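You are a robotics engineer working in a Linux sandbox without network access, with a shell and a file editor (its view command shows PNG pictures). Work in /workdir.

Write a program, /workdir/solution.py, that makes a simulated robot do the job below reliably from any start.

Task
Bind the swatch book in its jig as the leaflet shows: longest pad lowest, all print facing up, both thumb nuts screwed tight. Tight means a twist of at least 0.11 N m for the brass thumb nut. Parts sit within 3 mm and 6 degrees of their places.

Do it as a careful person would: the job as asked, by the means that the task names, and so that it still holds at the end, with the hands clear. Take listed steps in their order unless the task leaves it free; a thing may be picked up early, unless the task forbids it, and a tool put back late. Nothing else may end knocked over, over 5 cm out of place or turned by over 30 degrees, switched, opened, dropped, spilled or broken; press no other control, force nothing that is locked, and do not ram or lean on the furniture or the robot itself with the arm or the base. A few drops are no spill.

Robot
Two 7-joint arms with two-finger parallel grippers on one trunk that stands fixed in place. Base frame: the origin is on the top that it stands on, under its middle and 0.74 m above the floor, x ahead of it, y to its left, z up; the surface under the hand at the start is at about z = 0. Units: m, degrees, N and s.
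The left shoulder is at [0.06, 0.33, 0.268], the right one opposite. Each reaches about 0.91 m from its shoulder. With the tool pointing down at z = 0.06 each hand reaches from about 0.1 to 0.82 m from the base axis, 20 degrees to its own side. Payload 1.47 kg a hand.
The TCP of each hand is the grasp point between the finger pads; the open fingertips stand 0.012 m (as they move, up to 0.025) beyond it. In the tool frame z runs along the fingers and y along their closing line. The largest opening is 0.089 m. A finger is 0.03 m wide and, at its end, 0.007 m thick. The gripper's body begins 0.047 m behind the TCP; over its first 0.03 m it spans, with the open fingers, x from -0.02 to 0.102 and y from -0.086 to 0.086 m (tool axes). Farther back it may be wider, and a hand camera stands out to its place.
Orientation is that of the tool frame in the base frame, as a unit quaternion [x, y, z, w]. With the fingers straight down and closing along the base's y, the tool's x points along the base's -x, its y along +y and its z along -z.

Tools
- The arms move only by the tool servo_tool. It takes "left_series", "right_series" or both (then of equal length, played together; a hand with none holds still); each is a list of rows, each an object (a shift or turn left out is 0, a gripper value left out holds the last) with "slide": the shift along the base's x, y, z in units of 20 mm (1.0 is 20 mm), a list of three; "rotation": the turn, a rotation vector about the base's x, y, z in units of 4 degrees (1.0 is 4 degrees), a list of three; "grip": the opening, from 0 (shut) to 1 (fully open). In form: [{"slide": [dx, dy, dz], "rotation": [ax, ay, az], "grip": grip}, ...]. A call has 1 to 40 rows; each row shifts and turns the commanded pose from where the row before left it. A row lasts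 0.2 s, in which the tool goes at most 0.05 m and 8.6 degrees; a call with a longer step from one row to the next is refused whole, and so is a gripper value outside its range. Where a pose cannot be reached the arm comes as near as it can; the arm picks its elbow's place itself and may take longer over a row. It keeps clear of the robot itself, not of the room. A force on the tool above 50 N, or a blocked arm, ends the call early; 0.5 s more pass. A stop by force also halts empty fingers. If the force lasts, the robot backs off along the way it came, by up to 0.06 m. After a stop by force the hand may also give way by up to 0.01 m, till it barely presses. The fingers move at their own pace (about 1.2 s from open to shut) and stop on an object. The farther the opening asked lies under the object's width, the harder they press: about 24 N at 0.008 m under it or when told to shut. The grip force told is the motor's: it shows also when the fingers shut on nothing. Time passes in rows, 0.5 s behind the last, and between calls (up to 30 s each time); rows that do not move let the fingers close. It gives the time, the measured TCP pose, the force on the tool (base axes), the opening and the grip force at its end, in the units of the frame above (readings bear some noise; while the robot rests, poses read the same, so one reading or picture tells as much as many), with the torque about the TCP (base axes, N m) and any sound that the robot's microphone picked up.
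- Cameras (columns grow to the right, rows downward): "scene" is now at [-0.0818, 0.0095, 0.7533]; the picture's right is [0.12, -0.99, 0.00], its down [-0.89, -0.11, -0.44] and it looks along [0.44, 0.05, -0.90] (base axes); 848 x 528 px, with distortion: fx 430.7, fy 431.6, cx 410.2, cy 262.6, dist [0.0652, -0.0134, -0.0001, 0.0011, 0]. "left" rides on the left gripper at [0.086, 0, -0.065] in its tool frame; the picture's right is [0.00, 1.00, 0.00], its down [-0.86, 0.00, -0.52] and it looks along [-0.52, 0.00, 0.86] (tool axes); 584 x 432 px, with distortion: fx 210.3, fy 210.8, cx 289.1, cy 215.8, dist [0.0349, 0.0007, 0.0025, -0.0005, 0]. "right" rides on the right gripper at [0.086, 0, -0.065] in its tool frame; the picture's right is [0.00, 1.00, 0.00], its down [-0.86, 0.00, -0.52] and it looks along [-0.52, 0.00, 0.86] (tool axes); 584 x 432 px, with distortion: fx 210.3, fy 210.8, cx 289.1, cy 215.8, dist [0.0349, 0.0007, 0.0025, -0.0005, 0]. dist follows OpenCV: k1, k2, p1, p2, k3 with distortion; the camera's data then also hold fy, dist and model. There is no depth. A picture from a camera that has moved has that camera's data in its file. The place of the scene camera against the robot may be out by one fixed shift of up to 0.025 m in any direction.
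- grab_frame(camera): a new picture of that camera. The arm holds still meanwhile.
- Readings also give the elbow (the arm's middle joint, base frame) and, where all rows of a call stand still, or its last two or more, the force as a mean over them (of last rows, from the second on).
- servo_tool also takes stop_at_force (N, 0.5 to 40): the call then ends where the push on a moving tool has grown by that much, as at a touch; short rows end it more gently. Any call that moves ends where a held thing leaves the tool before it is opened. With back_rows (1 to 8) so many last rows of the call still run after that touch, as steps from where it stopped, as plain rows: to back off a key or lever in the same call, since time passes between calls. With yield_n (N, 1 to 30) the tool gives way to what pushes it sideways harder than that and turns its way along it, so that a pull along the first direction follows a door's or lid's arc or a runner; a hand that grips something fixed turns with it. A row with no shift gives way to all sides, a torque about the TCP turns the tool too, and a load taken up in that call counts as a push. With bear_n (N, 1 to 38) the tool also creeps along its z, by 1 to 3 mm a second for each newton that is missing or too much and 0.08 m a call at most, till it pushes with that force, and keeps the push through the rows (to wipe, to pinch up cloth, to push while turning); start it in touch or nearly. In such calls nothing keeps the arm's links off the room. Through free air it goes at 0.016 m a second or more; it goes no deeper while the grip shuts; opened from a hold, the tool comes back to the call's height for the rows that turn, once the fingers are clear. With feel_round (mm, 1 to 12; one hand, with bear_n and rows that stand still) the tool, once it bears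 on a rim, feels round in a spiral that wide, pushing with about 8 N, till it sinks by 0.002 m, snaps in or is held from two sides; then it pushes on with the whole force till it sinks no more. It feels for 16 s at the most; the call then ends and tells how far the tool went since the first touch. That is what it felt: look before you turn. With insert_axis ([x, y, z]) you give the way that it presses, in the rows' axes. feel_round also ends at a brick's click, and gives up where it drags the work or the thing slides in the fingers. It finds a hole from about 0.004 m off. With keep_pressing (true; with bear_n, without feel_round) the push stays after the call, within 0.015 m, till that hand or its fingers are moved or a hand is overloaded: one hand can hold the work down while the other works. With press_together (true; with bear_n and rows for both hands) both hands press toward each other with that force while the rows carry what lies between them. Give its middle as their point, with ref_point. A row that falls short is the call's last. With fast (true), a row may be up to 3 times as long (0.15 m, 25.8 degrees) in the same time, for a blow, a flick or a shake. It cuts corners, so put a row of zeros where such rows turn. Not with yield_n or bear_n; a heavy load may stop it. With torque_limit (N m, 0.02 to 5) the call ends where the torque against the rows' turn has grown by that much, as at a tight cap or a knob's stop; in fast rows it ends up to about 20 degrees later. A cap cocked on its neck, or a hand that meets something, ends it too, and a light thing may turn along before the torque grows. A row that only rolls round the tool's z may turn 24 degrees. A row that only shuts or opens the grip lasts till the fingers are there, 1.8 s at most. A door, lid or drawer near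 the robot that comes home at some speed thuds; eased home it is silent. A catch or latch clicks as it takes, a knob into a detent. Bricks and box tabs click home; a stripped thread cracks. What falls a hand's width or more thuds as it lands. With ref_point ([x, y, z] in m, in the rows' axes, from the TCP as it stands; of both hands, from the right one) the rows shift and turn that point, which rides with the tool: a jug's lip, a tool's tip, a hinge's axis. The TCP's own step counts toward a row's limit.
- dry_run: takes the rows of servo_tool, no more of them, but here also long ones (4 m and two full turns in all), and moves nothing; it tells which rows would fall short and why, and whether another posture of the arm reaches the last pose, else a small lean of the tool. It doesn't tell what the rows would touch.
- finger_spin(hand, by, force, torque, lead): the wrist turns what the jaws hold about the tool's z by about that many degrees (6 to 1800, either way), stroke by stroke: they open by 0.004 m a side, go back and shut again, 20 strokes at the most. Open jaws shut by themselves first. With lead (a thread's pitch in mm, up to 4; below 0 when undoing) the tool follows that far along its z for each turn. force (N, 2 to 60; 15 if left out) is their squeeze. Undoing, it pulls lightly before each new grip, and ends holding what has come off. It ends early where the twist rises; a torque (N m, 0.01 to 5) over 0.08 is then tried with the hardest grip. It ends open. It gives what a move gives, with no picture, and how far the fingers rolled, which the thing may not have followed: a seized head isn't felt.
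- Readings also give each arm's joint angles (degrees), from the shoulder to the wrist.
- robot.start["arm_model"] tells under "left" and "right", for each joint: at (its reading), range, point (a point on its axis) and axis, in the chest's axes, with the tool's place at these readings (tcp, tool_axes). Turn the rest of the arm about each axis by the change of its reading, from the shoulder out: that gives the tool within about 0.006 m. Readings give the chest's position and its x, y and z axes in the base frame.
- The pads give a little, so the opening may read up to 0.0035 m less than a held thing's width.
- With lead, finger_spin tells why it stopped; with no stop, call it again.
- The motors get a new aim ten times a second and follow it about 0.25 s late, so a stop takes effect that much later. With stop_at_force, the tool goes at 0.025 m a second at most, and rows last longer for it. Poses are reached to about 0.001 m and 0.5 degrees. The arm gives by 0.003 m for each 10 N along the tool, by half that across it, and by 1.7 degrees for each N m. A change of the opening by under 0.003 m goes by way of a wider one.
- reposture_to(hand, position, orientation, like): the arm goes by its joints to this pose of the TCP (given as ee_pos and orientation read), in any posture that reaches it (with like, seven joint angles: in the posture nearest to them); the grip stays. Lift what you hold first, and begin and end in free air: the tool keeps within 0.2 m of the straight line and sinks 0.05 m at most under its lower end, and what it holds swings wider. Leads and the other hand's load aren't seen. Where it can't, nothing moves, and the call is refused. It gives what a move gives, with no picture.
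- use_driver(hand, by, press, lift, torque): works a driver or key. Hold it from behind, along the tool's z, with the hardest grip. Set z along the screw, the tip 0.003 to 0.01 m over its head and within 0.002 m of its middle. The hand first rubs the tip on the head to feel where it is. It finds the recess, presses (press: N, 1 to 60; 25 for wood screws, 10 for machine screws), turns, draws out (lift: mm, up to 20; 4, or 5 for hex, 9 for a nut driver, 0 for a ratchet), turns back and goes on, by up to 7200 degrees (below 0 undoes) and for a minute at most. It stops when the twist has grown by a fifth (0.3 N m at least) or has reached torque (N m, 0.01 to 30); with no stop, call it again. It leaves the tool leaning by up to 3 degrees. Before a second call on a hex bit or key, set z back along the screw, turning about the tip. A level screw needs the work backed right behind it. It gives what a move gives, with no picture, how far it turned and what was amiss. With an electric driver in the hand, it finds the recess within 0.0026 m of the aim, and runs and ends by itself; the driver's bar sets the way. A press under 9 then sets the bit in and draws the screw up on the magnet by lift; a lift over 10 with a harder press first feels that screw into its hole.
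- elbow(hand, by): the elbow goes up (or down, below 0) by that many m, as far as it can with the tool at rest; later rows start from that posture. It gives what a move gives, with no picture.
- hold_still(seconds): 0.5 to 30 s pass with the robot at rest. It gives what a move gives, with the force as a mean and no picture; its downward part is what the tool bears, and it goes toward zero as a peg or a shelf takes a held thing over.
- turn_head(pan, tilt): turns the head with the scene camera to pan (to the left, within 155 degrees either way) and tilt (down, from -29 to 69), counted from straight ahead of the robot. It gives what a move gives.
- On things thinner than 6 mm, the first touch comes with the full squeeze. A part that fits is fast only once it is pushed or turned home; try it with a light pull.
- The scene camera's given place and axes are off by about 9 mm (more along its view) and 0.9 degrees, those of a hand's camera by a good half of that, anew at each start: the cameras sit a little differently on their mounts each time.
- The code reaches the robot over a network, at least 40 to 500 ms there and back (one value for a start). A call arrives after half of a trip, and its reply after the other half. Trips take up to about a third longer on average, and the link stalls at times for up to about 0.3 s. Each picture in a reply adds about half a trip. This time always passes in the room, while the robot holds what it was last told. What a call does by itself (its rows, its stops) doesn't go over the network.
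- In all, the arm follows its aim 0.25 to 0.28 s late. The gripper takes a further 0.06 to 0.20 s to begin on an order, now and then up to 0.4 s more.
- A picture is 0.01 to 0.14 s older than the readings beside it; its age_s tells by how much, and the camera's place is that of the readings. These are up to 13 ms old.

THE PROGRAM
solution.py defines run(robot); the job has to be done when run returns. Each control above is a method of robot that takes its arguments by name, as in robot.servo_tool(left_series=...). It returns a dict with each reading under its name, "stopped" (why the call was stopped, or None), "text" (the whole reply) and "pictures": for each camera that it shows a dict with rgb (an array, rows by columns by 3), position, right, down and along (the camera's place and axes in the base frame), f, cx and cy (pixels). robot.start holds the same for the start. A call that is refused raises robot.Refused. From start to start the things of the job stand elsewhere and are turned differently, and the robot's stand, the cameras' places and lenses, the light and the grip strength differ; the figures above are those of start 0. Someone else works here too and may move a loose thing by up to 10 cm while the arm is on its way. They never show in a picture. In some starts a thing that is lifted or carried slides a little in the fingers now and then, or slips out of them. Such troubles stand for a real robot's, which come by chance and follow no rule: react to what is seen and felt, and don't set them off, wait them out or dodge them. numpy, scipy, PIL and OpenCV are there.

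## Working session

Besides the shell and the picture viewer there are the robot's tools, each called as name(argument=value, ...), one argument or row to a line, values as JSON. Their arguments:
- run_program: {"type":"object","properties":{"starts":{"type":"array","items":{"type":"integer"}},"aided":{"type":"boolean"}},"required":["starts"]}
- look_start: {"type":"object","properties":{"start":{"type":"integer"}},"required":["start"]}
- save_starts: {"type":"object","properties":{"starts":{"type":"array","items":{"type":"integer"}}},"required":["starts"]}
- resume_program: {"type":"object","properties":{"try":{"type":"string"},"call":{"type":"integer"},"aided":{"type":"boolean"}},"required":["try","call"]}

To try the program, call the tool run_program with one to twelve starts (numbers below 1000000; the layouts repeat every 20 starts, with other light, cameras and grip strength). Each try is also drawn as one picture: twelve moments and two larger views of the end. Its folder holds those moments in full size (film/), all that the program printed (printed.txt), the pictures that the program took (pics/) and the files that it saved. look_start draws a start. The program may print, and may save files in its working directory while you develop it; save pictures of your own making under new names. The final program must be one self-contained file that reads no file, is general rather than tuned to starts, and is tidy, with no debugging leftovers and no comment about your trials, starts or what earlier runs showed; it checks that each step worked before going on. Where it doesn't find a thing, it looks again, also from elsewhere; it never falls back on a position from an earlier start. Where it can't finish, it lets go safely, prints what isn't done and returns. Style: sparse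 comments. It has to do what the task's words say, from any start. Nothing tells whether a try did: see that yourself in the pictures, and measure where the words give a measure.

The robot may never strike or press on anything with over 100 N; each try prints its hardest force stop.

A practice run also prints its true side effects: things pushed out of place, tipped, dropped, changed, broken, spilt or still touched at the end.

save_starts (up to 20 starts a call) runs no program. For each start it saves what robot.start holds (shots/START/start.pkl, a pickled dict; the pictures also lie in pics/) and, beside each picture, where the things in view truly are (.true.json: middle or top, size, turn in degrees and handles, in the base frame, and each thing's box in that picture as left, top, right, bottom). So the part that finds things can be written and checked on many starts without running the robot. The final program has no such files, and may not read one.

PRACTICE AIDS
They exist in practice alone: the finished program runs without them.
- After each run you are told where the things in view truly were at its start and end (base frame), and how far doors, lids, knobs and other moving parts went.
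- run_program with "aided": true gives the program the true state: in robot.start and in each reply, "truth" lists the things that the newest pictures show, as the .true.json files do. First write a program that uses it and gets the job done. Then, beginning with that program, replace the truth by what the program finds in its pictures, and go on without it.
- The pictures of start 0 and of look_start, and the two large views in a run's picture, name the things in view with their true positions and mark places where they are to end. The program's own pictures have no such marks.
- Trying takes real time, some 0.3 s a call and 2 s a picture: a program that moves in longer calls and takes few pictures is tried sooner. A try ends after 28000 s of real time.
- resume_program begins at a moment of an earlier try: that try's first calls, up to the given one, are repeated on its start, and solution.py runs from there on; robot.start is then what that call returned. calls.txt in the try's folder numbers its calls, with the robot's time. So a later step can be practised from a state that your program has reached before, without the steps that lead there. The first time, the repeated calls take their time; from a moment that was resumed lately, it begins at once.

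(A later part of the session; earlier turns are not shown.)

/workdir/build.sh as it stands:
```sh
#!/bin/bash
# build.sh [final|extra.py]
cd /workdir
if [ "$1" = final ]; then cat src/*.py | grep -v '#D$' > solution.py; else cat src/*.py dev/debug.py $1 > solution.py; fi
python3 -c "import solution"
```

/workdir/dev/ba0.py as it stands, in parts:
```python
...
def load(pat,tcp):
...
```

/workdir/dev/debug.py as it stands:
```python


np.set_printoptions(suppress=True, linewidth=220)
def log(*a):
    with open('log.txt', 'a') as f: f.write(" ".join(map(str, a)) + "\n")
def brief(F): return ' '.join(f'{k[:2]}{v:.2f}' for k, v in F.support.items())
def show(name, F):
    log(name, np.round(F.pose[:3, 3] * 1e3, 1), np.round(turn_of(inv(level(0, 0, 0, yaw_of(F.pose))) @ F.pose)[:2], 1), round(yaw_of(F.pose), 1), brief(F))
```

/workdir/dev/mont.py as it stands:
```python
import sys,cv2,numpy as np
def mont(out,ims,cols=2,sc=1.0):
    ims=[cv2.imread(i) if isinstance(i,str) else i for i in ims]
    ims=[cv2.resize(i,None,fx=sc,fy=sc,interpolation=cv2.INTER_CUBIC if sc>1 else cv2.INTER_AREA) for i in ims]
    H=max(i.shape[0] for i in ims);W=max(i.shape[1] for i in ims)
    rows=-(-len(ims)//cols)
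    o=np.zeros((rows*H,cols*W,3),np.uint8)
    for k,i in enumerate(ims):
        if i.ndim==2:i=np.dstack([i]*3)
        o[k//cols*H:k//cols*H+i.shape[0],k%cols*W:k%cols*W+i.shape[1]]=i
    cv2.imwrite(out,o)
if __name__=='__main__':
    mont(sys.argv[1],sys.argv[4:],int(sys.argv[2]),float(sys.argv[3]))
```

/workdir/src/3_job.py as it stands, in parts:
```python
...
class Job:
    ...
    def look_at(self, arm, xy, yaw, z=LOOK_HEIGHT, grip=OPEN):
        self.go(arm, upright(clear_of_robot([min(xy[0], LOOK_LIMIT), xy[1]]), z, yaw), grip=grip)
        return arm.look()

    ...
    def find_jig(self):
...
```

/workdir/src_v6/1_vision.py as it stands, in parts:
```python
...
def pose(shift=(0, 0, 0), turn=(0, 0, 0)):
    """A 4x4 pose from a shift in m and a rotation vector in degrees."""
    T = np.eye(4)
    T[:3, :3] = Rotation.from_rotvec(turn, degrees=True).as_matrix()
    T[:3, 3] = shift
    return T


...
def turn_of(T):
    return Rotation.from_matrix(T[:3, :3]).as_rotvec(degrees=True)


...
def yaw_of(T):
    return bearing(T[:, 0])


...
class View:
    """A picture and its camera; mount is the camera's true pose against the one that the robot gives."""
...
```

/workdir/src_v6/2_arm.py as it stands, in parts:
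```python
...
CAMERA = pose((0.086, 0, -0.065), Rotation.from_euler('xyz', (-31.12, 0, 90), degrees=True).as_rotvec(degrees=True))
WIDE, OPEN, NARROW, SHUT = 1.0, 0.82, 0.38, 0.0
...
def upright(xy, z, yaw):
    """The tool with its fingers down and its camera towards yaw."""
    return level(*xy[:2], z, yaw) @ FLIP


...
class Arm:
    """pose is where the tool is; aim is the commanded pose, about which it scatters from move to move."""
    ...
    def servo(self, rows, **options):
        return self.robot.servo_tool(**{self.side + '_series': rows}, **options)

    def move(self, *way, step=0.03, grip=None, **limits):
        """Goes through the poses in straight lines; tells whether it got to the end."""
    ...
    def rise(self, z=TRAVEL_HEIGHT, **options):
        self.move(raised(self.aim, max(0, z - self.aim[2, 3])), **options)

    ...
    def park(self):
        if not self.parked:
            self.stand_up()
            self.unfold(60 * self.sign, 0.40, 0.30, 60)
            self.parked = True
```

```bash
cd /workdir; sed -n 55,80p runs/049_start49/calls.txt; ls runs/049_start49/pics | grep png | sed -n 18,34p | tr '\n' ' '; python3 - <<'E'
import glob,re,numpy as np
# all grips in logs: gap, dz
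for d in sorted(glob.glob('runs/04[1-9]_*')):
    try: t=open(d+'/log.txt').read()
    except: continue
    g=[(float(m[1].split()[2]),float(m[2])) for m in re.finditer(r'  grip \[(.*?)\] ([\d.]+)',t)]
    print(d[5:], ' '.join(f'{z:+.1f}/{gap*1e3:.1f}' for z,gap in g)[:200])
E
```

```text
55 78.1 s grab_frame
56 79.2 s servo_tool
57 80.2 s servo_tool
58 80.2 s grab_frame
59 81.3 s servo_tool
60 82.3 s servo_tool
61 84.4 s servo_tool
62 91.5 s servo_tool
63 91.5 s grab_frame
64 92.8 s servo_tool
65 94.2 s servo_tool
66 94.3 s grab_frame
67 96.1 s servo_tool
68 99.1 s reposture_to
69 102.0 s reposture_to
70 103.3 s servo_tool
71 103.4 s grab_frame
72 103.9 s dry_run
73 105.1 s servo_tool
74 105.1 s grab_frame
75 105.4 s dry_run
76 106.6 s servo_tool
77 108.4 s servo_tool
78 109.6 s servo_tool
79 111.2 s servo_tool
80 112.4 s servo_tool
055_right.png 058_right.png 067_right.png 070_right.png 077_right.png 080_right.png 086_left.png 090_left.png 100_left.png 103_left.png 114_left.png 117_left.png 127_left.png 137_left.png 140_left.png 150_left.png 153_left.png 041_start26 +1.1/57.8 +0.8/58.1 +0.8/58.1 +0.8/57.9 -0.8/58.0 -0.1/58.0 -0.7/58.0 +0.0/58.0
041_start27 -0.9/57.9 +0.1/58.3 -1.0/57.8 +0.4/58.1 -0.4/57.9 -1.0/58.0 -2.0/58.1
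041_start28 -0.9/58.0 -0.4/58.0 +0.0/58.0 -0.6/58.1 -0.1/58.1 -0.8/58.0 -0.3/57.8 -0.2/57.9 +0.4/58.0
041_start29 -0.7/58.0 -0.3/57.9 -0.8/57.8 -0.4/57.9 -0.7/58.0 -0.2/57.8 -0.5/58.0 +0.1/58.1 +0.3/58.1
041_start30 +0.5/58.1 -0.2/58.0 +1.0/57.7 -0.7/57.9 +0.5/57.9 -0.1/58.3 -0.4/58.0
041_start31 -0.2/57.8 -1.5/57.9 +1.5/58.2 -0.8/58.1 -0.6/57.8 +0.9/57.9 -0.4/58.2
041_start32 -0.0/58.0 +1.5/58.1 -0.2/58.2 +1.2/58.2 +0.1/57.7 +0.5/58.0 +0.8/58.0 -0.2/58.1 -1.1/57.8
041_start33 +0.0/57.9 -0.2/58.1 -0.2/57.9 -0.5/58.0 -0.5/58.0 -0.9/58.3 -0.1/58.0 -1.1/58.0
041_start34 -1.0/57.9 +0.2/58.1 +2.1/58.0 +0.2/57.8 -0.5/58.1 -2.6/54.0 -0.9/58.0 -0.4/58.1 +0.7/57.8
041_start35 +1.0/58.0 -0.5/58.1 -1.1/58.1 -0.1/58.2 -1.4/58.1 -0.8/57.9 -1.0/57.9 -0.1/57.8 +0.6/58.1
042_start36 +0.1/58.2 -0.9/58.0 +0.7/57.9 +0.0/58.2 -0.4/58.2 -0.2/58.2 -1.2/58.0 +0.5/57.9 -1.3/58.1 +1.3/58.0
042_start37 +0.3/58.1 -0.7/58.0 -0.7/57.8 +0.4/57.9 -0.2/57.7 +0.5/58.0 -2.4/54.5 -1.2/58.0 -0.1/57.6 -0.2/58.3 +0.5/58.0 +0.3/58.0 -0.7/58.0 -0.8/58.2
042_start38 -0.6/58.0 +0.1/58.2 +0.2/58.0 -0.2/57.9 +0.6/58.1 +0.2/58.0 -0.2/57.9
042_start39 +0.6/58.1 -0.4/58.0 +0.5/58.0 +0.0/58.0 -0.2/57.8 -1.0/57.8 -0.5/57.9
042_start40 -0.5/57.9 -0.8/57.7 +0.4/57.9 +0.2/58.1 +0.0/58.0 +0.7/57.9 -0.5/58.1
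042_start41 +0.4/58.0 -0.8/58.0 +0.0/58.2 +0.6/58.1 -0.4/58.0 -0.5/58.0 -0.2/58.1
042_start42 +0.8/57.8 +0.4/58.2 -0.4/58.0 +1.2/57.9 +0.1/58.1 +0.1/57.8 +1.5/58.1 +0.1/57.7
042_start43 -0.5/58.0 +0.9/58.1 -1.0/58.0 +0.8/57.8 +1.0/58.0 -1.0/58.0 +1.7/58.0 -0.1/58.0 -0.7/58.0 +0.2/58.3
043_start12 +0.3/58.0 -0.2/58.1 -0.1/57.7 +0.4/58.0 -0.2/57.9 +0.0/57.7 +0.7/58.2 +0.3/57.9 -1.5/58.2 +0.4/58.3 -0.9/57.8 +0.4/57.9 +1.3/58.1 +0.2/57.9 -1.5/57.8 +0.3/57.7 -1.0/57.9 -0.6/57.9 -0.7/58.0 -1.4/58.0 
043_start14 +0.7/58.1 +0.0/58.0 -0.0/58.2 -0.1/58.3 +0.1/57.8 -0.2/57.9 -0.3/58.1 +0.4/57.9 -1.5/58.0 -0.3/58.0 -0.1/58.0 -1.5/53.4 -0.8/58.0 -0.9/58.4 +0.2/57.9 -1.3/57.9 +0.0/58.3 +0.1/58.3 +1.6/57.9 -0.5/58.0
043_start21 -0.6/58.2 -0.3/58.1 -0.4/58.1 +0.0/58.0 -0.3/58.0 -0.5/58.4 +0.6/57.6 -0.6/58.0 -0.2/57.8 +0.0/57.7 -1.1/58.2 +0.2/58.1 -0.8/58.1 -0.5/58.2 +2.2/58.1 -0.5/58.1 -0.7/57.9 -0.3/58.0 -0.4/57.8 -2.8/58.0 
043_start36 +0.5/58.1 -0.2/58.2 -0.4/57.9 -0.0/58.3 -0.5/58.1 +0.0/58.1 +0.2/58.2 +0.5/57.9 -0.4/57.8 +0.3/57.8 -0.3/58.2 +0.4/57.7 -1.2/58.0 -0.2/58.0 -0.7/58.0 -0.9/57.8 +0.4/58.0 +0.8/58.1 -0.2/58.2 +0.1/58.0 
044_start38 -1.3/58.0 +0.2/58.1 -0.1/58.0 +0.3/58.1 -0.4/57.9 +0.5/58.0 -0.6/57.8 -0.7/57.9 -0.0/57.8 +0.3/58.0 -0.2/58.0 +0.1/58.0 -0.4/58.1 -0.5/57.9 -0.2/58.1
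045_start14 +1.0/57.9 -0.1/57.7 +0.2/58.0 -0.5/57.9 +1.0/57.9 -0.3/57.8 -1.2/58.1 +0.3/58.0 -0.6/58.2 -0.8/58.2 -2.2/57.9
045_start21 -0.9/58.2 -0.1/57.9 -1.8/58.1 +0.2/57.9 -0.3/58.0 -0.5/58.1 -0.5/58.0 -2.8/58.1 -1.0/58.0 -0.4/58.1 -0.2/57.9 +0.1/58.0 -1.2/58.1 -0.1/57.9 +0.9/57.8 -1.0/58.0 -0.9/57.8 -1.1/58.1 +0.1/57.9 +0.3/57.9 
045_start23 -0.1/58.0 +0.5/58.2 +1.1/58.1 -0.0/57.7 +1.8/58.0 +0.2/57.8 +0.8/57.9 +0.2/57.9 +0.4/58.1
045_start37 +0.3/57.9 -0.4/57.8 -0.6/58.2 -0.1/58.2 -0.2/58.1 -0.1/58.1 -1.2/57.9 -1.2/58.3 -1.0/58.1 -1.2/58.0 -0.9/58.1 -2.1/58.0
046_start21 -0.2/57.9 -0.0/58.0 -1.5/57.9 +0.3/58.3 +0.4/58.1 -0.3/58.2
046_start23 -0.1/57.8 +0.1/57.6 +0.5/57.7 +0.4/57.9 +0.6/58.1 -0.5/57.9 -1.1/57.9 +0.6/57.9 -0.2/58.0 +0.2/57.9 -1.4/58.2
046_start37 +0.5/57.7 -0.3/58.0 -0.2/58.0 -0.3/58.1 -0.3/58.1 +0.3/58.1 +0.3/57.8 -1.2/57.9 -0.6/58.0 -0.4/58.0 +0.0/58.2 -0.9/58.2 -1.3/57.9 -0.7/57.9
046_start6 -0.1/58.4 +0.7/57.7 -0.2/57.5 -0.2/58.0 +0.5/57.9 +0.2/57.9 -1.4/58.2 -1.3/58.0 +0.5/57.9 +0.7/58.1 -2.7/58.0 -2.2/58.2
047_start21 -0.4/57.8 -0.0/58.0 -0.6/58.0 +0.0/57.8 -0.2/58.1 -4.7/54.2 -0.3/58.3 -0.5/57.9 +0.2/57.9 +1.5/58.1 +0.1/58.1 -0.1/57.9 -0.3/58.2 -1.1/58.0 -1.6/58.1
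047_start34 -0.4/58.0 -0.2/58.4 +0.8/58.1 +0.3/58.1 -0.4/57.9 -1.3/58.5 -1.1/58.0 -0.5/57.8 -0.9/58.0 -1.0/58.0 +0.5/57.9 -0.0/57.9 -0.2/58.9 -2.2/57.8 -0.7/58.2
047_start8 -0.9/57.9 -0.1/58.0 -0.8/57.9 -0.4/57.9 -1.0/57.9 -0.8/58.0 -0.3/58.0 +0.4/57.7 +0.3/57.9 -0.6/57.9 -0.6/58.0 +0.9/58.0 -1.6/58.0 -1.8/58.2 -0.1/57.9
049_start49 +0.2/58.0 -2.4/53.4 -2.5/53.6 -2.3/53.5 +0.1/53.2 +0.4/53.1 -2.5/53.9 -0.4/53.1 +0.6/57.8 -3.0/53.8 -2.5/53.6 -3.9/45.9 -2.1/54.5 -2.4/54.0 -2.4/53.6 -3.8/44.3 -2.2/53.8 +0.6/57.9 -0.3/57.9 -0.2/57.9 
049_start54 -0.0/57.9 +0.1/58.2 -0.7/58.0 +0.0/58.1 +0.2/57.9 -2.1/57.8 +1.7/58.2 +0.3/58.0
```

```bash
cd /workdir; python3 - <<'E'
import glob,re,numpy as np
for d in sorted(glob.glob('runs/0[2-4]*')):
    try: L=open(d+'/log.txt').read().split('\n')
    except: continue
    out=[]
    for i,l in enumerate(L):
        m=re.match(r'  slide (\w+) \w+ \[(.*?)\]',l)
        if m and m[1]!='thumb':
            z=float(m[2].split()[2])
            blk=L[i+1:i+8]
            dr=next((b for b in blk if 'dragged' in b),'')
            st=next((re.match(r' +(left|right) [\d.]+ \[(.*?)\]',b) for b in blk if 'force on the tool' in b),None)
            if st and dr.startswith('  dragged 0') and abs(z-0.0165)<0.0011:
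                out.append(f"{st[1][0]}{(float(st[2].split()[2])-0.0245-0.0165)*1e3:+.1f}")
    pr=[m[1] for m in re.finditer(r'pressed to ([-\d.]+)','\n'.join(L))]
    if out: print(d[5:],' '.join(out),'| pressed',' '.join(pr))
E
```

```text
Traceback (most recent call last):
  File "<stdin>", line 9, in <module>
IndexError: list index out of range
```

save_starts(
  starts=[49,34,37,54],
)

```text
shots/49: start.pkl, pics/000_scene.true.json, pics/000_right.true.json, pics/000_left.true.json
shots/34: start.pkl, pics/000_scene.true.json, pics/000_right.true.json, pics/000_left.true.json
shots/37: start.pkl, pics/000_scene.true.json, pics/000_right.true.json, pics/000_left.true.json
shots/54: start.pkl, pics/000_scene.true.json, pics/000_right.true.json, pics/000_left.true.json
```

```bash
cd /workdir; python3 - <<'E'
import glob,re,numpy as np
for d in sorted(glob.glob('runs/0[2-4]*')):
    try: L=open(d+'/log.txt').read().split('\n')
    except: continue
    out=[]
    for i,l in enumerate(L):
        m=re.match(r'  slide (\w+) \w+ \[(.*?)\]',l)
        if m and m[1]!='thumb' and len(m[2].split())==3:
            z=float(m[2].split()[2])
            blk=L[i+1:i+8]
            dr=next((b for b in blk if 'dragged' in b),'')
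            st=next((re.match(r' +(left|right) [\d.]+ \[(.*?)\]',b) for b in blk if 'force on the tool' in b),None)
            if st and dr.startswith('  dragged 0') and abs(z-0.0165)<0.0011:
                out.append(f"{st[1][0]}{(float(st[2].split()[2])-0.0245-0.0165)*1e3:+.1f}")
    pr=[m[1] for m in re.finditer(r'pressed to ([-\d.]+)','\n'.join(L))]
    if out or (pr and d>'runs/037'): print(d[5:],' '.join(out),'| pressed',' '.join(pr[:6]))
E
python3 - <<'E'
import sys; sys.path.insert(0,'/workdir/dev')
from util import *
for s in sorted(int(os.path.basename(x)) for x in glob.glob('/workdir/shots/*') if os.path.basename(x).isdigit()):
    st=pickle.load(open(f'/workdir/shots/{s}/start.pkl','rb'))
    o=[]
    for side in ('left','right'):
        v=View(st['pictures'][side]); seen=v.given@inv(CAMERA)
        T=pose(st[side+'_ee_pos']); T[:3,:3]=Rotation.from_quat(st[side+'_orientation']).as_matrix()
        E=inv(T)@seen
        o.append(f"{side} {np.round(E[:3,3]*1e3,1)} {np.round(turn_of(E),2)}")
    print(s,*o, st['chest position'])
E
```

```text
023_start11 l+1.2 r-1.5 | pressed -1.8
029_start3 l-1.3 | pressed -0.3
029_start7 l-1.0 l-1.8 | pressed -0.4
031_start13 r-2.4 r-2.6 | pressed -0.7
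034_start13 r+8.7 | pressed -1.3
036_start4 l-1.6 | pressed 28.3 -0.7 -1.2 -0.3
037_start20  | pressed 0.5
037_start21 l-1.6 | pressed -0.2
037_start22  | pressed 2.4 2.2 -0.8
037_start23 l-1.4 l-1.4 l-1.5 | pressed -0.5
037_start24 l-1.5 | pressed -0.7
037_start25 l-3.2 | pressed 15.2 -0.3 -1.0
038_start23 l-2.5 l-1.4 | pressed 5.4 5.1 -1.5 -0.0
040_start10  | pressed 18.7 -1.3
041_start26  | pressed 6.6 6.0 -0.2 1.4 0.8
041_start27  | pressed -0.3
041_start28  | pressed -0.2
041_start29 l-1.0 | pressed -0.4
041_start30  | pressed 23.0 -1.3 -1.3
041_start31  | pressed -1.0
041_start32  | pressed 14.5 -0.5 6.6 6.5 6.5 6.5
041_start33  | pressed -0.3
041_start34  | pressed -0.5
041_start35  | pressed 1.1
042_start36  | pressed 1.3 0.8
042_start37  | pressed -0.5
042_start38 l-1.5 | pressed 2.0 1.4 1.1
042_start39  | pressed -0.5
042_start40  | pressed 1.3 -1.4
042_start41 l-1.0 | pressed -0.3
042_start42  | pressed 2.4 2.4 1.9 1.5 -0.2
042_start43 l-1.3 | pressed -0.7
043_start12  | pressed 5.3 -1.4 -0.4
043_start14 r+3.0 r-1.6 r-6.2 | pressed -0.6
043_start21 l-1.4 | pressed -0.2
043_start36  | pressed 31.7 23.1 20.9 20.4 10.3 -0.6
044_start38 l-1.4 | pressed -1.5
045_start14  | pressed 0.3
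045_start21 l-1.4 | pressed -0.2
045_start23 l-1.4 | pressed 
045_start37  | pressed 2.1 -0.6
046_start21 l-1.2 | pressed 
046_start23 l-1.7 l-1.5 | pressed -0.3
046_start37  | pressed -0.5
046_start6  | pressed 0.6
047_start21 l-1.2 r-3.1 | pressed 15.6 15.4 -0.5 -1.7
047_start34  | pressed 1.6 -1.3
047_start8  | pressed 5.8 4.7 -1.5 -1.2
049_start49 l-3.8 l-4.0 l-3.8 | pressed 1.3 0.8
049_start54  | pressed 2.0 1.8 1.7 1.7 2.1 2.0
0 left [ 1.1 -0.1  1.2] [-0.01  0.   -0.03] right [ 0.7 -0.4  0.3] [ 0.   -0.01 -0.04] [0.0001, -0.0002, 0.268]
1 left [-0.  -1.1  1.2] [ 0.03 -0.09  0.06] right [-0.2 -1.   0.2] [ 0.03 -0.08  0.06] [-0.0, -0.0001, 0.2681]
2 left [-0.2  0.7  1.7] [ 0.02 -0.01 -0.08] right [0.4 0.6 0.2] [ 0.03  0.   -0.09] [-0.0001, 0.0001, 0.268]
3 left [0.8 0.5 1.1] [-0.03  0.01  0.13] right [1.1 0.  0.2] [-0.03  0.    0.02] [0.0, 0.0, 0.2678]
4 left [ 1.1 -0.3  1.4] [ 0.05  0.03 -0.01] right [ 0.6 -0.6  0.4] [0.04 0.09 0.14] [-0.0001, 0.0001, 0.2679]
5 left [-0.6 -0.3  1.1] [ 0.02 -0.09  0.15] right [-0.3  0.  -0. ] [ 0.05 -0.1   0.06] [0.0, -0.0001, 0.268]
6 left [-0.6  0.4  1.4] [ 0.03  0.03 -0.1 ] right [-0.3  0.8  0.4] [ 0.03  0.   -0.08] [0.0, 0.0, 0.2679]
7 left [1.  0.2 0.9] [ 0.1  -0.03 -0.01] right [0.9 0.1 0.5] [ 0.09 -0.02 -0.02] [-0.0001, -0.0001, 0.2681]
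8 left [ 0.3 -0.5  0.9] [ 0.   -0.02 -0.04] right [ 1.3 -0.4  1.1] [ 0.02 -0.01 -0.12] [0.0002, -0.0002, 0.2679]
9 left [0.7 0.8 1.3] [ 0.02  0.01 -0.06] right [1.2 0.2 0.1] [ 0.02 -0.01 -0.05] [0.0, -0.0, 0.268]
10 left [0.6 0.8 0.7] [0.01 0.   0.11] right [ 0.6 -0.   0.1] [0.06 0.01 0.1 ] [-0.0, -0.0, 0.2679]
11 left [-0.4 -0.1  1.2] [ 0.03 -0.01 -0.08] right [-0.4  0.3  0.5] [ 0.02 -0.02  0.03] [0.0, 0.0, 0.2681]
12 left [0.1 0.5 1.1] [0.04 0.04 0.05] right [0.6 0.3 0.5] [0.03 0.05 0.03] [-0.0001, -0.0001, 0.2681]
13 left [ 0.9 -0.2  1. ] [-0.07 -0.09 -0.06] right [ 0.6 -0.3  0.1] [-0.07 -0.04 -0.06] [-0.0, 0.0, 0.2682]
14 left [1.1 0.7 1.2] [-0.01 -0.08  0.03] right [0.9 0.1 0.2] [-0.02 -0.08  0.03] [-0.0001, 0.0001, 0.2681]
15 left [0.2 0.9 1.3] [-0.08 -0.01 -0.06] right [0.7 1.  0.1] [-0.08  0.   -0.05] [-0.0001, -0.0001, 0.2679]
16 left [0.4 0.8 1.1] [ 0.    0.03 -0.05] right [0.4 0.6 0.4] [0.04 0.09 0.  ] [0.0, -0.0001, 0.2681]
17 left [ 1.3 -0.1  1.3] [-0.04 -0.01 -0.03] right [ 0.9 -0.3 -0.1] [-0.03 -0.04 -0.01] [-0.0, 0.0001, 0.2679]
18 left [0.5 0.6 1. ] [-0.03 -0.02  0.02] right [0.5 0.2 0.4] [ 0.02 -0.03 -0.01] [-0.0001, 0.0001, 0.268]
19 left [ 0.6 -1.   1.1] [0.01 0.   0.  ] right [ 0.4 -0.2  0.3] [-0.02  0.   -0.  ] [0.0, 0.0001, 0.2681]
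34 left [0.4 1.  1.1] [-0.02  0.04 -0.09] right [0.9 0.7 0.1] [-0.05  0.02 -0.09] [-0.0001, -0.0001, 0.2679]
37 left [-0.8  0.2  0.8] [-0.05 -0.06 -0.16] right [-0.2  0.4  0.1] [-0.04 -0.09 -0.05] [-0.0, -0.0002, 0.2679]
49 left [-1.1  0.4  4. ] [0.03 0.04 0.03] right [0.5 0.7 0.1] [0.04 0.   0.03] [0.0002, 0.0001, 0.2679]
54 left [-0.2 -0.8  1.4] [-0.02 -0.03 -0.04] right [-0.5 -0.4  0.4] [-0.02 -0.03 -0.04] [0.0, -0.0, 0.2679]
```

save_starts(
  starts=[1000,1001,1002,1003,1004,1005,1006,1007,1008,1009,1010,1011,1012,1013,1014,1015,1016,1017,1018,1019],
)

```text
shots/1000: start.pkl, pics/000_scene.true.json, pics/000_right.true.json, pics/000_left.true.json
shots/1001: start.pkl, pics/000_scene.true.json, pics/000_right.true.json, pics/000_left.true.json
shots/1002: start.pkl, pics/000_scene.true.json, pics/000_right.true.json, pics/000_left.true.json
shots/1003: start.pkl, pics/000_scene.true.json, pics/000_right.true.json, pics/000_left.true.json
shots/1004: start.pkl, pics/000_scene.true.json, pics/000_right.true.json, pics/000_left.true.json
shots/1005: start.pkl, pics/000_scene.true.json, pics/000_right.true.json, pics/000_left.true.json
shots/1006: start.pkl, pics/000_scene.true.json, pics/000_right.true.json, pics/000_left.true.json
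shots/1007: start.pkl, pics/000_scene.true.json, pics/000_right.true.json, pics/000_left.true.json
shots/1008: start.pkl, pics/000_scene.true.json, pics/000_right.true.json, pics/000_left.true.json
shots/1009: start.pkl, pics/000_scene.true.json, pics/000_right.true.json, pics/000_left.true.json
shots/1010: start.pkl, pics/000_scene.true.json, pics/000_right.true.json, pics/000_left.true.json
shots/1011: start.pkl, pics/000_scene.true.json, pics/000_right.true.json, pics/000_left.true.json
shots/1012: start.pkl, pics/000_scene.true.json, pics/000_right.true.json, pics/000_left.true.json
shots/1013: start.pkl, pics/000_scene.true.json, pics/000_right.true.json, pics/000_left.true.json
shots/1014: start.pkl, pics/000_scene.true.json, pics/000_right.true.json, pics/000_left.true.json
shots/1015: start.pkl, pics/000_scene.true.json, pics/000_right.true.json, pics/000_left.true.json
shots/1016: start.pkl, pics/000_scene.true.json, pics/000_right.true.json, pics/000_left.true.json
shots/1017: start.pkl, pics/000_scene.true.json, pics/000_right.true.json, pics/000_left.true.json
shots/1018: start.pkl, pics/000_scene.true.json, pics/000_right.true.json, pics/000_left.true.json
shots/1019: start.pkl, pics/000_scene.true.json, pics/000_right.true.json, pics/000_left.true.json
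```

save_starts(
  starts=[1020,1021,1022,1023,1024,1025,1026,1027,1028,1029,1030,1031,1032,1033,1034,1035,1036,1037,1038,1039],
)

```text
shots/1020: start.pkl, pics/000_scene.true.json, pics/000_right.true.json, pics/000_left.true.json
shots/1021: start.pkl, pics/000_scene.true.json, pics/000_right.true.json, pics/000_left.true.json
shots/1022: start.pkl, pics/000_scene.true.json, pics/000_right.true.json, pics/000_left.true.json
shots/1023: start.pkl, pics/000_scene.true.json, pics/000_right.true.json, pics/000_left.true.json
shots/1024: start.pkl, pics/000_scene.true.json, pics/000_right.true.json, pics/000_left.true.json
shots/1025: start.pkl, pics/000_scene.true.json, pics/000_right.true.json, pics/000_left.true.json
shots/1026: start.pkl, pics/000_scene.true.json, pics/000_right.true.json, pics/000_left.true.json
shots/1027: start.pkl, pics/000_scene.true.json, pics/000_right.true.json, pics/000_left.true.json
shots/1028: start.pkl, pics/000_scene.true.json, pics/000_right.true.json, pics/000_left.true.json
shots/1029: start.pkl, pics/000_scene.true.json, pics/000_right.true.json, pics/000_left.true.json
shots/1030: start.pkl, pics/000_scene.true.json, pics/000_right.true.json, pics/000_left.true.json
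shots/1031: start.pkl, pics/000_scene.true.json, pics/000_right.true.json, pics/000_left.true.json
shots/1032: start.pkl, pics/000_scene.true.json, pics/000_right.true.json, pics/000_left.true.json
shots/1033: start.pkl, pics/000_scene.true.json, pics/000_right.true.json, pics/000_left.true.json
shots/1034: start.pkl, pics/000_scene.true.json, pics/000_right.true.json, pics/000_left.true.json
shots/1035: start.pkl, pics/000_scene.true.json, pics/000_right.true.json, pics/000_left.true.json
shots/1036: start.pkl, pics/000_scene.true.json, pics/000_right.true.json, pics/000_left.true.json
shots/1037: start.pkl, pics/000_scene.true.json, pics/000_right.true.json, pics/000_left.true.json
shots/1038: start.pkl, pics/000_scene.true.json, pics/000_right.true.json, pics/000_left.true.json
shots/1039: start.pkl, pics/000_scene.true.json, pics/000_right.true.json, pics/000_left.true.json
```

```bash
cd /workdir; python3 - <<'E'
import sys; sys.path.insert(0,'/workdir/dev')
from util import *
R={'left':[], 'right':[]}; S=[]
for s in sorted(int(os.path.basename(x)) for x in glob.glob('/workdir/shots/*') if os.path.basename(x).isdigit()):
    st=pickle.load(open(f'/workdir/shots/{s}/start.pkl','rb')); S.append(s)
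    for side in ('left','right'):
        v=View(st['pictures'][side]); seen=v.given@inv(CAMERA)
        T=pose(st[side+'_ee_pos']); T[:3,:3]=Rotation.from_quat(st[side+'_orientation']).as_matrix()
        E=inv(T)@seen
        R[side].append(E[:3,3]*1e3)
for side in R:
    a=np.array(R[side]); print(side,'median',np.median(a,0),'std',a.std(0)); print('  z sorted',np.round(np.sort(a[:,2]),1))
    print('  outliers',[(s,np.round(x,1).tolist()) for s,x in zip(S,a) if np.abs(x-np.median(a,0)).max()>1.4])
st=pickle.load(open('/workdir/shots/49/start.pkl','rb'))
print({k:v for k,v in st['pictures']['left'].items() if k!='rgb'}, st['left_ee_pos'], st['left_orientation'])
print(st['text'][:1500])
print(st['arm_model']['left']['tcp'] if 'tcp' in st['arm_model']['left'] else st['arm_model']['left'].keys())
E
```

```text
left median [0.29 0.11 1.14] std [0.79 0.66 0.57]
  z sorted [0.7 0.7 0.8 0.8 0.9 0.9 0.9 0.9 0.9 1.  1.  1.  1.  1.  1.  1.1 1.1 1.1 1.1 1.1 1.1 1.1 1.1 1.1 1.1 1.1 1.1 1.1 1.1 1.1 1.1 1.1 1.1 1.1 1.1 1.2 1.2 1.2 1.2 1.2 1.2 1.2 1.2 1.2 1.2 1.2 1.3 1.3 1.3
 1.3 1.3 1.3 1.3 1.3 1.4 1.4 1.4 1.4 1.7 1.9 2.2 2.7 3.9 4. ]
  outliers [(49, [-1.1, 0.4, 4.0]), (1014, [2.7, 0.8, 2.7]), (1019, [2.2, 0.8, 2.2]), (1022, [-2.1, -0.3, 3.9])]
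right median [0.48 0.06 0.23] std [0.54 0.53 0.21]
  z sorted [-0.1 -0.1 -0.   0.   0.   0.1  0.1  0.1  0.1  0.1  0.1  0.1  0.1  0.1  0.1  0.1  0.1  0.1  0.1  0.1  0.2  0.2  0.2  0.2  0.2  0.2  0.2  0.2  0.2  0.2  0.2  0.2  0.2  0.2  0.3  0.3  0.3  0.3  0.3
  0.3  0.3  0.3  0.3  0.3  0.3  0.4  0.4  0.4  0.4  0.4  0.4  0.4  0.4  0.4  0.4  0.4  0.5  0.5  0.5  0.5  0.6  0.6  1.1  1.2]
  outliers []
{'position': array([0.3 , 0.07, 0.37]), 'right': array([ 0.,  1., -0.]), 'down': array([ 0.86, -0.  ,  0.52]), 'along': array([ 0.52, -0.  , -0.86]), 'f': 210.3, 'cx': 289.1, 'cy': 215.8, 'fy': 210.8, 'dist': array([ 0.03,  0.  ,  0.  , -0.  ,  0.  ]), 'model': 'radial', 'age_s': 0.04} [0.3858, 0.0669, 0.3042] [0.0, 1.0, 0.0, 0.0]
time_s: 0.0
left_ee_pos: [0.3858, 0.0669, 0.3042]
left_orientation: [0.0, 1.0, 0.0, 0.0]
left_contact_force: [0.6, -0.2, 0.7]
left_torque: [-0.01, -0.01, -0.03]
left_finger_gap: 0.0887
left_grasp_force: 0.0
left_joint angles: [39.9, -11.7, -0.9, 116.8, -0.2, 74.9, -140.9]
left_elbow: [0.055, 0.3355, 0.5666]
right_ee_pos: [0.4402, -0.3578, 0.2496]
right_orientation: [0.0, 1.0, 0.0, 0.0]
right_contact_force: [0.7, -0.4, 0.0]
right_torque: [0.02, 0.04, 0.03]
right_finger_gap: 0.0887
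right_grasp_force: 0.1
right_joint angles: [70.2, -42.3, -59.1, 129.0, -36.2, 78.6, -152.6]
right_elbow: [0.0448, -0.5119, 0.5032]
chest position: [0.0002, 0.0001, 0.2679]
chest axes: [[1.0, 0.0004, 0.0], [-0.0004, 1.0, 0.0], [0.0, 0.0, 1.0]]
head pan, tilt: [-10.5, 66.5]
[0.3859, 0.0665, 0.0361]
```

```bash
cd /workdir; cat > dev/offs.py <<'E'


_note, _look = Arm.note, Arm.look
def note(self, reply, expected=None):
    self.raw = np.array(reply[self.side + '_ee_pos'])
    _note(self, reply, expected)
def look(self):
    view = _look(self)
    d = self.pose[:3, 3] - self.raw
    log('OFF', self.side, *np.round(d * 1e3, 2), *np.round(self.pose[:3, :3].T @ d * 1e3, 2), round(yaw_of(self.pose)), *np.round(self.raw, 3))
    return view
Arm.note, Arm.look = note, look


def run(robot):
    job = Job(robot)
    job.find_jig()
    for arm in job.arms:
        for xy, yaw in (((0.3, 0.2), 0), ((0.3, 0.2), 90), ((0.3, 0.2), -90), ((0.3, 0.2), 170), ((0.4, 0.4), 0), ((0.3, 0.5), 90), ((0.3, 0.0), 0)):
            job.look_at(arm, (xy[0], xy[1] * arm.sign), yaw, 0.15)
E
./build.sh dev/offs.py
```

```text
(no output)
```

run_program(
  starts=[49,1014,1000],
)

```text
start 49: the program ran to its end; ended at 131 s after 75 calls; force stops 0; side effects: none; picture: runs/053_start49/film.png
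truly, at the start (base frame, m): purple card pad middle [0.309, -0.459, 0.014], turned -106.0 degrees; blue card pad middle [0.269, 0.086, 0.014], turned -110.0 degrees; green card pad middle [0.099, 0.148, 0.014], turned -110.0 degrees; yellow card pad middle [0.395, -0.484, 0.014], turned -106.0 degrees; orange card pad middle [0.184, 0.117, 0.014], turned -110.0 degrees; pink card pad middle [0.222, -0.434, 0.014], turned -106.0 degrees; front cover middle [0.425, -0.269, 0.014], turned -68.0 degrees; brass thumb nut middle [0.168, -0.167, 0.007], turned -80.0 degrees; brass thumb nut middle [0.366, 0.141, 0.007], turned 113.0 degrees; cover rest middle [0.425, -0.269, 0.006], turned -68.0 degrees; leaflet middle [0.606, -0.231, 0.133], turned -86.0 degrees; card rest middle [0.309, -0.459, 0.006], turned -106.0 degrees; back cover middle [0.26, -0.18, 0.028], turned -90.0 degrees; card rest middle [0.184, 0.117, 0.006], turned -110.0 degrees; binding post carton middle [0.63, -0.61, 0.025], turned -95.0 degrees; cover board carton middle [0.65, 0.26, 0.045], turned -88.0 degrees
truly, at the end (base frame, m): purple card pad middle [0.309, -0.459, 0.014], turned -106.0 degrees; blue card pad middle [0.269, 0.086, 0.014], turned -110.0 degrees; green card pad middle [0.099, 0.148, 0.014], turned -110.0 degrees; yellow card pad middle [0.395, -0.484, 0.014], turned -106.0 degrees; orange card pad middle [0.184, 0.117, 0.014], turned -110.0 degrees; pink card pad middle [0.222, -0.434, 0.014], turned -106.0 degrees; front cover middle [0.425, -0.269, 0.014], turned -68.0 degrees; brass thumb nut middle [0.168, -0.167, 0.007], turned -80.0 degrees; brass thumb nut middle [0.366, 0.141, 0.007], turned 113.0 degrees; card rest middle [0.184, 0.117, 0.006], turned -110.0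 degrees; back cover middle [0.26, -0.18, 0.028], turned -90.0 degrees; cover rest middle [0.425, -0.269, 0.006], turned -68.0 degrees; leaflet middle [0.606, -0.231, 0.133], turned -86.0 degrees; cover board carton middle [0.65, 0.26, 0.045], turned -88.0 degrees

start 1014: the program ran to its end; ended at 139 s after 73 calls; force stops 0; side effects: none; picture: runs/053_start1014/film.png
truly, at the start (base frame, m): purple card pad middle [0.233, -0.542, 0.014], turned -118.0 degrees; blue card pad middle [0.36, 0.033, 0.014], turned -112.0 degrees; green card pad middle [0.193, 0.1, 0.014], turned -112.0 degrees; yellow card pad middle [0.312, -0.585, 0.014], turned -118.0 degrees; orange card pad middle [0.276, 0.066, 0.014], turned -112.0 degrees; pink card pad middle [0.154, -0.5, 0.014], turned -118.0 degrees; front cover middle [0.471, -0.26, 0.014], turned -91.0 degrees; brass thumb nut middle [0.457, -0.173, 0.007], turned -98.0 degrees; brass thumb nut middle [0.389, -0.155, 0.007], turned 131.0 degrees; leaflet middle [0.636, -0.261, 0.133], turned -91.0 degrees; cover rest middle [0.471, -0.26, 0.006], turned -91.0 degrees; back cover middle [0.31, -0.23, 0.028], turned -90.0 degrees; card rest middle [0.276, 0.066, 0.006], turned -112.0 degrees; card rest middle [0.233, -0.542, 0.006], turned -118.0 degrees; cover board carton middle [0.7, 0.21, 0.045], turned -88.0 degrees
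truly, at the end (base frame, m): purple card pad middle [0.233, -0.542, 0.014], turned -118.0 degrees; blue card pad middle [0.36, 0.033, 0.014], turned -112.0 degrees; green card pad middle [0.193, 0.1, 0.014], turned -112.0 degrees; yellow card pad middle [0.312, -0.585, 0.014], turned -118.0 degrees; orange card pad middle [0.276, 0.066, 0.014], turned -112.0 degrees; front cover middle [0.471, -0.26, 0.014], turned -91.0 degrees; brass thumb nut middle [0.457, -0.173, 0.007], turned -98.0 degrees; brass thumb nut middle [0.389, -0.155, 0.007], turned 131.0 degrees; card rest middle [0.276, 0.066, 0.006], turned -112.0 degrees; back cover middle [0.31, -0.23, 0.028], turned -90.0 degrees; cover rest middle [0.471, -0.26, 0.006], turned -91.0 degrees; leaflet middle [0.636, -0.261, 0.133], turned -91.0 degrees

start 1000: the program ran to its end; ended at 147 s after 72 calls; force stops 0; side effects: none; picture: runs/053_start1000/film.png
truly, at the start (base frame, m): purple card pad middle [0.244, -0.213, 0.014], turned -71.0 degrees; blue card pad middle [0.421, 0.391, 0.014], turned -99.0 degrees; green card pad middle [0.243, 0.421, 0.014], turned -99.0 degrees; yellow card pad middle [0.329, -0.184, 0.014], turned -71.0 degrees; orange card pad middle [0.332, 0.406, 0.014], turned -99.0 degrees; pink card pad middle [0.159, -0.243, 0.014], turned -71.0 degrees; front cover middle [0.428, 0.13, 0.014], turned -90.0 degrees; brass thumb nut middle [0.304, 0.303, 0.007], turned -125.0 degrees; brass thumb nut middle [0.464, -0.026, 0.007], turned -40.0 degrees; back cover middle [0.31, 0.07, 0.028], turned -90.0 degrees; cover rest middle [0.428, 0.13, 0.006], turned -90.0 degrees; card rest middle [0.332, 0.406, 0.006], turned -99.0 degrees; leaflet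 middle [0.663, 0.054, 0.133], turned -87.0 degrees; card rest middle [0.244, -0.213, 0.006], turned -71.0 degrees; cover board carton middle [0.7, 0.51, 0.045], turned -88.0 degrees
truly, at the end (base frame, m): purple card pad middle [0.244, -0.213, 0.014], turned -71.0 degrees; blue card pad middle [0.421, 0.391, 0.014], turned -99.0 degrees; green card pad middle [0.243, 0.421, 0.014], turned -99.0 degrees; yellow card pad middle [0.329, -0.184, 0.014], turned -71.0 degrees; orange card pad middle [0.332, 0.406, 0.014], turned -99.0 degrees; pink card pad middle [0.159, -0.243, 0.014], turned -71.0 degrees; front cover middle [0.428, 0.13, 0.014], turned -90.0 degrees; brass thumb nut middle [0.304, 0.303, 0.007], turned -125.0 degrees; back cover middle [0.31, 0.07, 0.028], turned -90.0 degrees; cover rest middle [0.428, 0.13, 0.006], turned -90.0 degrees; card rest middle [0.244, -0.213, 0.006], turned -71.0 degrees; leaflet middle [0.663, 0.054, 0.133], turned -87.0 degrees; card rest middle [0.332, 0.406, 0.006], turned -99.0 degrees
```

```bash
cd /workdir; for s in 49 1014 1000; do echo "== $s"; grep mount runs/053_start$s/log.txt; python3 - <<E
import numpy as np
np.set_printoptions(suppress=True,precision=2,linewidth=200)
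L=[l.split() for l in open('runs/053_start$s/log.txt') if l.startswith('OFF')]
for side in ('left','right'):
    a=np.array([l[2:] for l in L if l[1]==side],float)
    print(side,len(a),'base mean',a[:,:3].mean(0),'std',a[:,:3].std(0),'tool mean',a[:,3:6].mean(0),'std',a[:,3:6].std(0))
    if $s==1014: print(a[:,:7])
E
done
```

```text
== 49
  mount [ 0.47  6.09 -4.71] [-0.3   0.27 -0.32]
  mount [  6.01   0.27 -16.43] [-0.36 -0.39 -0.36]
left 13 base mean [-0.56  0.07 -3.6 ] std [0.79 0.86 0.22] tool mean [-1.06 -0.32  3.6 ] std [0.57 0.38 0.21]
right 14 base mean [-0.48  0.63 -0.13] std [0.26 0.22 0.1 ] tool mean [ 0.44 -0.44  0.13] std [0.47 0.34 0.1 ]
== 1014
  mount [2.97 0.29 3.09] [-0.07  0.16 -0.54]
  mount [ 0.27 10.02 -7.73] [-0.27  0.4  -0.09]
left 13 base mean [ 0.79  2.28 -2.66] std [1.58 1.66 0.22] tool mean [ 3.21 -0.22  2.66] std [0.56 0.65 0.22]
[[ -0.03   3.69  -2.78   3.69  -0.04   2.78  90.  ]
 [  0.29   3.07  -2.25   3.07   0.28   2.25  90.  ]
 [  2.84   1.56  -2.73   3.06  -1.05   2.74  10.  ]
 [  0.09   3.85  -2.89   3.83   0.06   2.91  90.  ]
 [  0.59   3.97  -3.06   3.97   0.58   3.06  90.  ]
 [ -0.06   3.43  -2.61   3.44  -0.07   2.61  90.  ]
 [  2.83   1.06  -2.54   2.83  -1.07   2.54   0.  ]
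 [ -0.1    3.55  -2.93   3.55  -0.09   2.93  90.  ]
 [  0.21  -1.87  -2.75   1.86  -0.21   2.76 -90.  ]
 [ -2.53   1.29  -2.66   2.73   0.83   2.65 170.  ]
 [  3.     1.05  -2.41   3.    -1.07   2.4    0.  ]
 [  0.17   3.75  -2.6    3.75   0.2    2.59  90.  ]
 [  2.94   1.25  -2.41   2.94  -1.24   2.42   0.  ]]
right 14 base mean [-0.21  1.07 -0.22] std [0.24 0.23 0.2 ] tool mean [ 0.7  -0.39  0.22] std [0.59 0.55 0.21]
[[ -0.54   1.09   0.09   1.09  -0.54  -0.08  90.  ]
 [ -0.05   1.16  -0.39   1.16  -0.06   0.4   89.  ]
 [ -0.39   1.14  -0.31   1.13  -0.4    0.31  89.  ]
 [  0.21   0.88  -0.19   0.35  -0.84   0.19   9.  ]
 [ -0.43   1.41  -0.31   1.4   -0.46   0.32  89.  ]
 [ -0.07   1.12  -0.1    1.12  -0.09   0.1   89.  ]
 [ -0.38   1.44  -0.05   1.44  -0.39   0.05  90.  ]
 [  0.04   0.86  -0.03   0.04  -0.86   0.03   0.  ]
 [ -0.56   1.16  -0.12   1.16  -0.56   0.12  90.  ]
 [ -0.35   0.51   0.04  -0.51   0.35  -0.04 -90.  ]
 [ -0.23   1.03  -0.42   0.41   0.97   0.43 170.  ]
 [ -0.01   1.31  -0.55  -0.    -1.3    0.56   0.  ]
 [ -0.25   0.88  -0.11   0.88  -0.25   0.11  90.  ]
 [  0.13   1.01  -0.57   0.13  -1.     0.58   0.  ]]
== 1000
  mount [-2.5  -1.33 -6.76] [-0.06 -0.22 -0.16]
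  mount [ 1.42 -1.22 -3.97] [0.32 0.3  0.04]
left 13 base mean [ 0.44  1.17 -1.29] std [0.24 0.22 0.15] tool mean [ 0.86 -0.14  1.29] std [0.61 0.74 0.15]
right 14 base mean [-0.07  0.91 -0.17] std [0.19 0.29 0.19] tool mean [ 0.65 -0.26  0.17] std [0.5  0.47 0.19]
```

```bash
cd /workdir; cat > dev/touch.py <<'E'


_note = Arm.note
def note(self, reply, expected=None):
    self.raw = np.array(reply[self.side + '_ee_pos'])
    _note(self, reply, expected)
Arm.note = note


def run(robot):
    job = Job(robot)
    for arm in job.arms:
        arm.park()
    for arm in job.arms:
        for xy in ((0.36, -0.40), (0.33, 0.27))[arm.side == 'left':][:1]:
            job.look_at(arm, xy, 90, 0.1, SHUT)
            arm.look(); arm.look()
            for k in range(2):
                arm.move(upright(xy, 0.03, 90))
                arm.note(arm.servo([{}] * 12, bear_n=3, keep_pressing=True))
                r = robot.hold_still(seconds=1.0); arm.note(r)
                arm.look()
                log('TOUCH', arm.side, 'raw', round(arm.raw[2] * 1e3, 2), 'seen', round(arm.pose[2, 3] * 1e3, 2), arm.force)
            arm.rise()
E
./build.sh dev/touch.py
```

```text
(no output)
```

run_program(
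  starts=[49,1014,54],
)

```text
start 49: the program ran to its end; ended at 47 s after 33 calls; force stops 0; side effects: none; picture: runs/054_start49/film.png
truly, at the start (base frame, m): purple card pad middle [0.309, -0.459, 0.014], turned -106.0 degrees; blue card pad middle [0.269, 0.086, 0.014], turned -110.0 degrees; green card pad middle [0.099, 0.148, 0.014], turned -110.0 degrees; yellow card pad middle [0.395, -0.484, 0.014], turned -106.0 degrees; orange card pad middle [0.184, 0.117, 0.014], turned -110.0 degrees; pink card pad middle [0.222, -0.434, 0.014], turned -106.0 degrees; front cover middle [0.425, -0.269, 0.014], turned -68.0 degrees; brass thumb nut middle [0.168, -0.167, 0.007], turned -80.0 degrees; brass thumb nut middle [0.366, 0.141, 0.007], turned 113.0 degrees; cover rest middle [0.425, -0.269, 0.006], turned -68.0 degrees; leaflet middle [0.606, -0.231, 0.133], turned -86.0 degrees; card rest middle [0.309, -0.459, 0.006], turned -106.0 degrees; back cover middle [0.26, -0.18, 0.028], turned -90.0 degrees; card rest middle [0.184, 0.117, 0.006], turned -110.0 degrees; binding post carton middle [0.63, -0.61, 0.025], turned -95.0 degrees; cover board carton middle [0.65, 0.26, 0.045], turned -88.0 degrees
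truly, at the end (base frame, m): purple card pad middle [0.304, -0.459, 0.014], turned -105.0 degrees; blue card pad middle [0.269, 0.086, 0.014], turned -110.0 degrees; green card pad middle [0.099, 0.148, 0.014], turned -110.0 degrees; yellow card pad middle [0.395, -0.484, 0.014], turned -106.0 degrees; orange card pad middle [0.184, 0.117, 0.014], turned -110.0 degrees; pink card pad middle [0.222, -0.434, 0.014], turned -106.0 degrees; front cover middle [0.425, -0.269, 0.014], turned -68.0 degrees; brass thumb nut middle [0.168, -0.167, 0.007], turned -80.0 degrees; brass thumb nut middle [0.366, 0.141, 0.007], turned 113.0 degrees; card rest middle [0.308, -0.459, 0.006], turned -106.0 degrees; cover rest middle [0.425, -0.269, 0.006], turned -68.0 degrees; back cover middle [0.26, -0.18, 0.028], turned -90.0 degrees; leaflet middle [0.606, -0.231, 0.133], turned -86.0 degrees; binding post carton middle [0.63, -0.61, 0.025], turned -95.0 degrees

start 1014: the program ran to its end; ended at 51 s after 33 calls; force stops 0; side effects: none; picture: runs/054_start1014/film.png
truly, at the start (base frame, m): purple card pad middle [0.233, -0.542, 0.014], turned -118.0 degrees; blue card pad middle [0.36, 0.033, 0.014], turned -112.0 degrees; green card pad middle [0.193, 0.1, 0.014], turned -112.0 degrees; yellow card pad middle [0.312, -0.585, 0.014], turned -118.0 degrees; orange card pad middle [0.276, 0.066, 0.014], turned -112.0 degrees; pink card pad middle [0.154, -0.5, 0.014], turned -118.0 degrees; front cover middle [0.471, -0.26, 0.014], turned -91.0 degrees; brass thumb nut middle [0.457, -0.173, 0.007], turned -98.0 degrees; brass thumb nut middle [0.389, -0.155, 0.007], turned 131.0 degrees; leaflet middle [0.636, -0.261, 0.133], turned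 -91.0 degrees; cover rest middle [0.471, -0.26, 0.006], turned -91.0 degrees; back cover middle [0.31, -0.23, 0.028], turned -90.0 degrees; card rest middle [0.276, 0.066, 0.006], turned -112.0 degrees; card rest middle [0.233, -0.542, 0.006], turned -118.0 degrees; cover board carton middle [0.7, 0.21, 0.045], turned -88.0 degrees
truly, at the end (base frame, m): purple card pad middle [0.233, -0.542, 0.014], turned -118.0 degrees; blue card pad middle [0.36, 0.033, 0.014], turned -112.0 degrees; green card pad middle [0.193, 0.1, 0.014], turned -112.0 degrees; yellow card pad middle [0.312, -0.585, 0.014], turned -118.0 degrees; orange card pad middle [0.276, 0.066, 0.014], turned -112.0 degrees; pink card pad middle [0.154, -0.5, 0.014], turned -118.0 degrees; front cover middle [0.471, -0.26, 0.014], turned -91.0 degrees; brass thumb nut middle [0.457, -0.173, 0.007], turned -98.0 degrees; brass thumb nut middle [0.389, -0.155, 0.007], turned 131.0 degrees; back cover middle [0.31, -0.23, 0.028], turned -90.0 degrees; cover rest middle [0.471, -0.26, 0.006], turned -91.0 degrees; card rest middle [0.233, -0.542, 0.006], turned -118.0 degrees; leaflet middle [0.636, -0.261, 0.133], turned -91.0 degrees; binding post carton middle [0.68, -0.66, 0.025], turned -95.0 degrees

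start 54: the program ran to its end; ended at 56 s after 33 calls; force stops 0; side effects: none; picture: runs/054_start54/film.png
truly, at the start (base frame, m): purple card pad middle [0.233, -0.542, 0.014], turned -118.0 degrees; blue card pad middle [0.36, 0.033, 0.014], turned -112.0 degrees; green card pad middle [0.193, 0.1, 0.014], turned -112.0 degrees; yellow card pad middle [0.312, -0.585, 0.014], turned -118.0 degrees; orange card pad middle [0.276, 0.066, 0.014], turned -112.0 degrees; pink card pad middle [0.153, -0.5, 0.014], turned -118.0 degrees; front cover middle [0.471, -0.26, 0.014], turned -91.0 degrees; brass thumb nut middle [0.457, -0.173, 0.007], turned -98.0 degrees; brass thumb nut middle [0.389, -0.155, 0.007], turned 131.0 degrees; card rest middle [0.233, -0.542, 0.006], turned -118.0 degrees; leaflet middle [0.636, -0.261, 0.133], turned -91.0 degrees; card rest middle [0.276, 0.066, 0.006], turned -112.0 degrees; cover rest middle [0.471, -0.26, 0.006], turned -91.0 degrees; cover board carton middle [0.7, 0.21, 0.045], turned -88.0 degrees; back cover middle [0.31, -0.23, 0.028], turned -90.0 degrees
truly, at the end (base frame, m): purple card pad middle [0.233, -0.542, 0.014], turned -118.0 degrees; blue card pad middle [0.36, 0.033, 0.014], turned -112.0 degrees; green card pad middle [0.193, 0.1, 0.014], turned -112.0 degrees; yellow card pad middle [0.312, -0.585, 0.014], turned -118.0 degrees; orange card pad middle [0.276, 0.066, 0.014], turned -112.0 degrees; pink card pad middle [0.153, -0.5, 0.014], turned -118.0 degrees; front cover middle [0.471, -0.26, 0.014], turned -91.0 degrees; brass thumb nut middle [0.457, -0.173, 0.007], turned -98.0 degrees; brass thumb nut middle [0.389, -0.155, 0.007], turned 131.0 degrees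; back cover middle [0.31, -0.23, 0.028], turned -90.0 degrees; cover rest middle [0.471, -0.26, 0.006], turned -91.0 degrees; card rest middle [0.233, -0.542, 0.006], turned -118.0 degrees; leaflet middle [0.636, -0.261, 0.133], turned -91.0 degrees; binding post carton middle [0.68, -0.66, 0.025], turned -95.0 degrees
```

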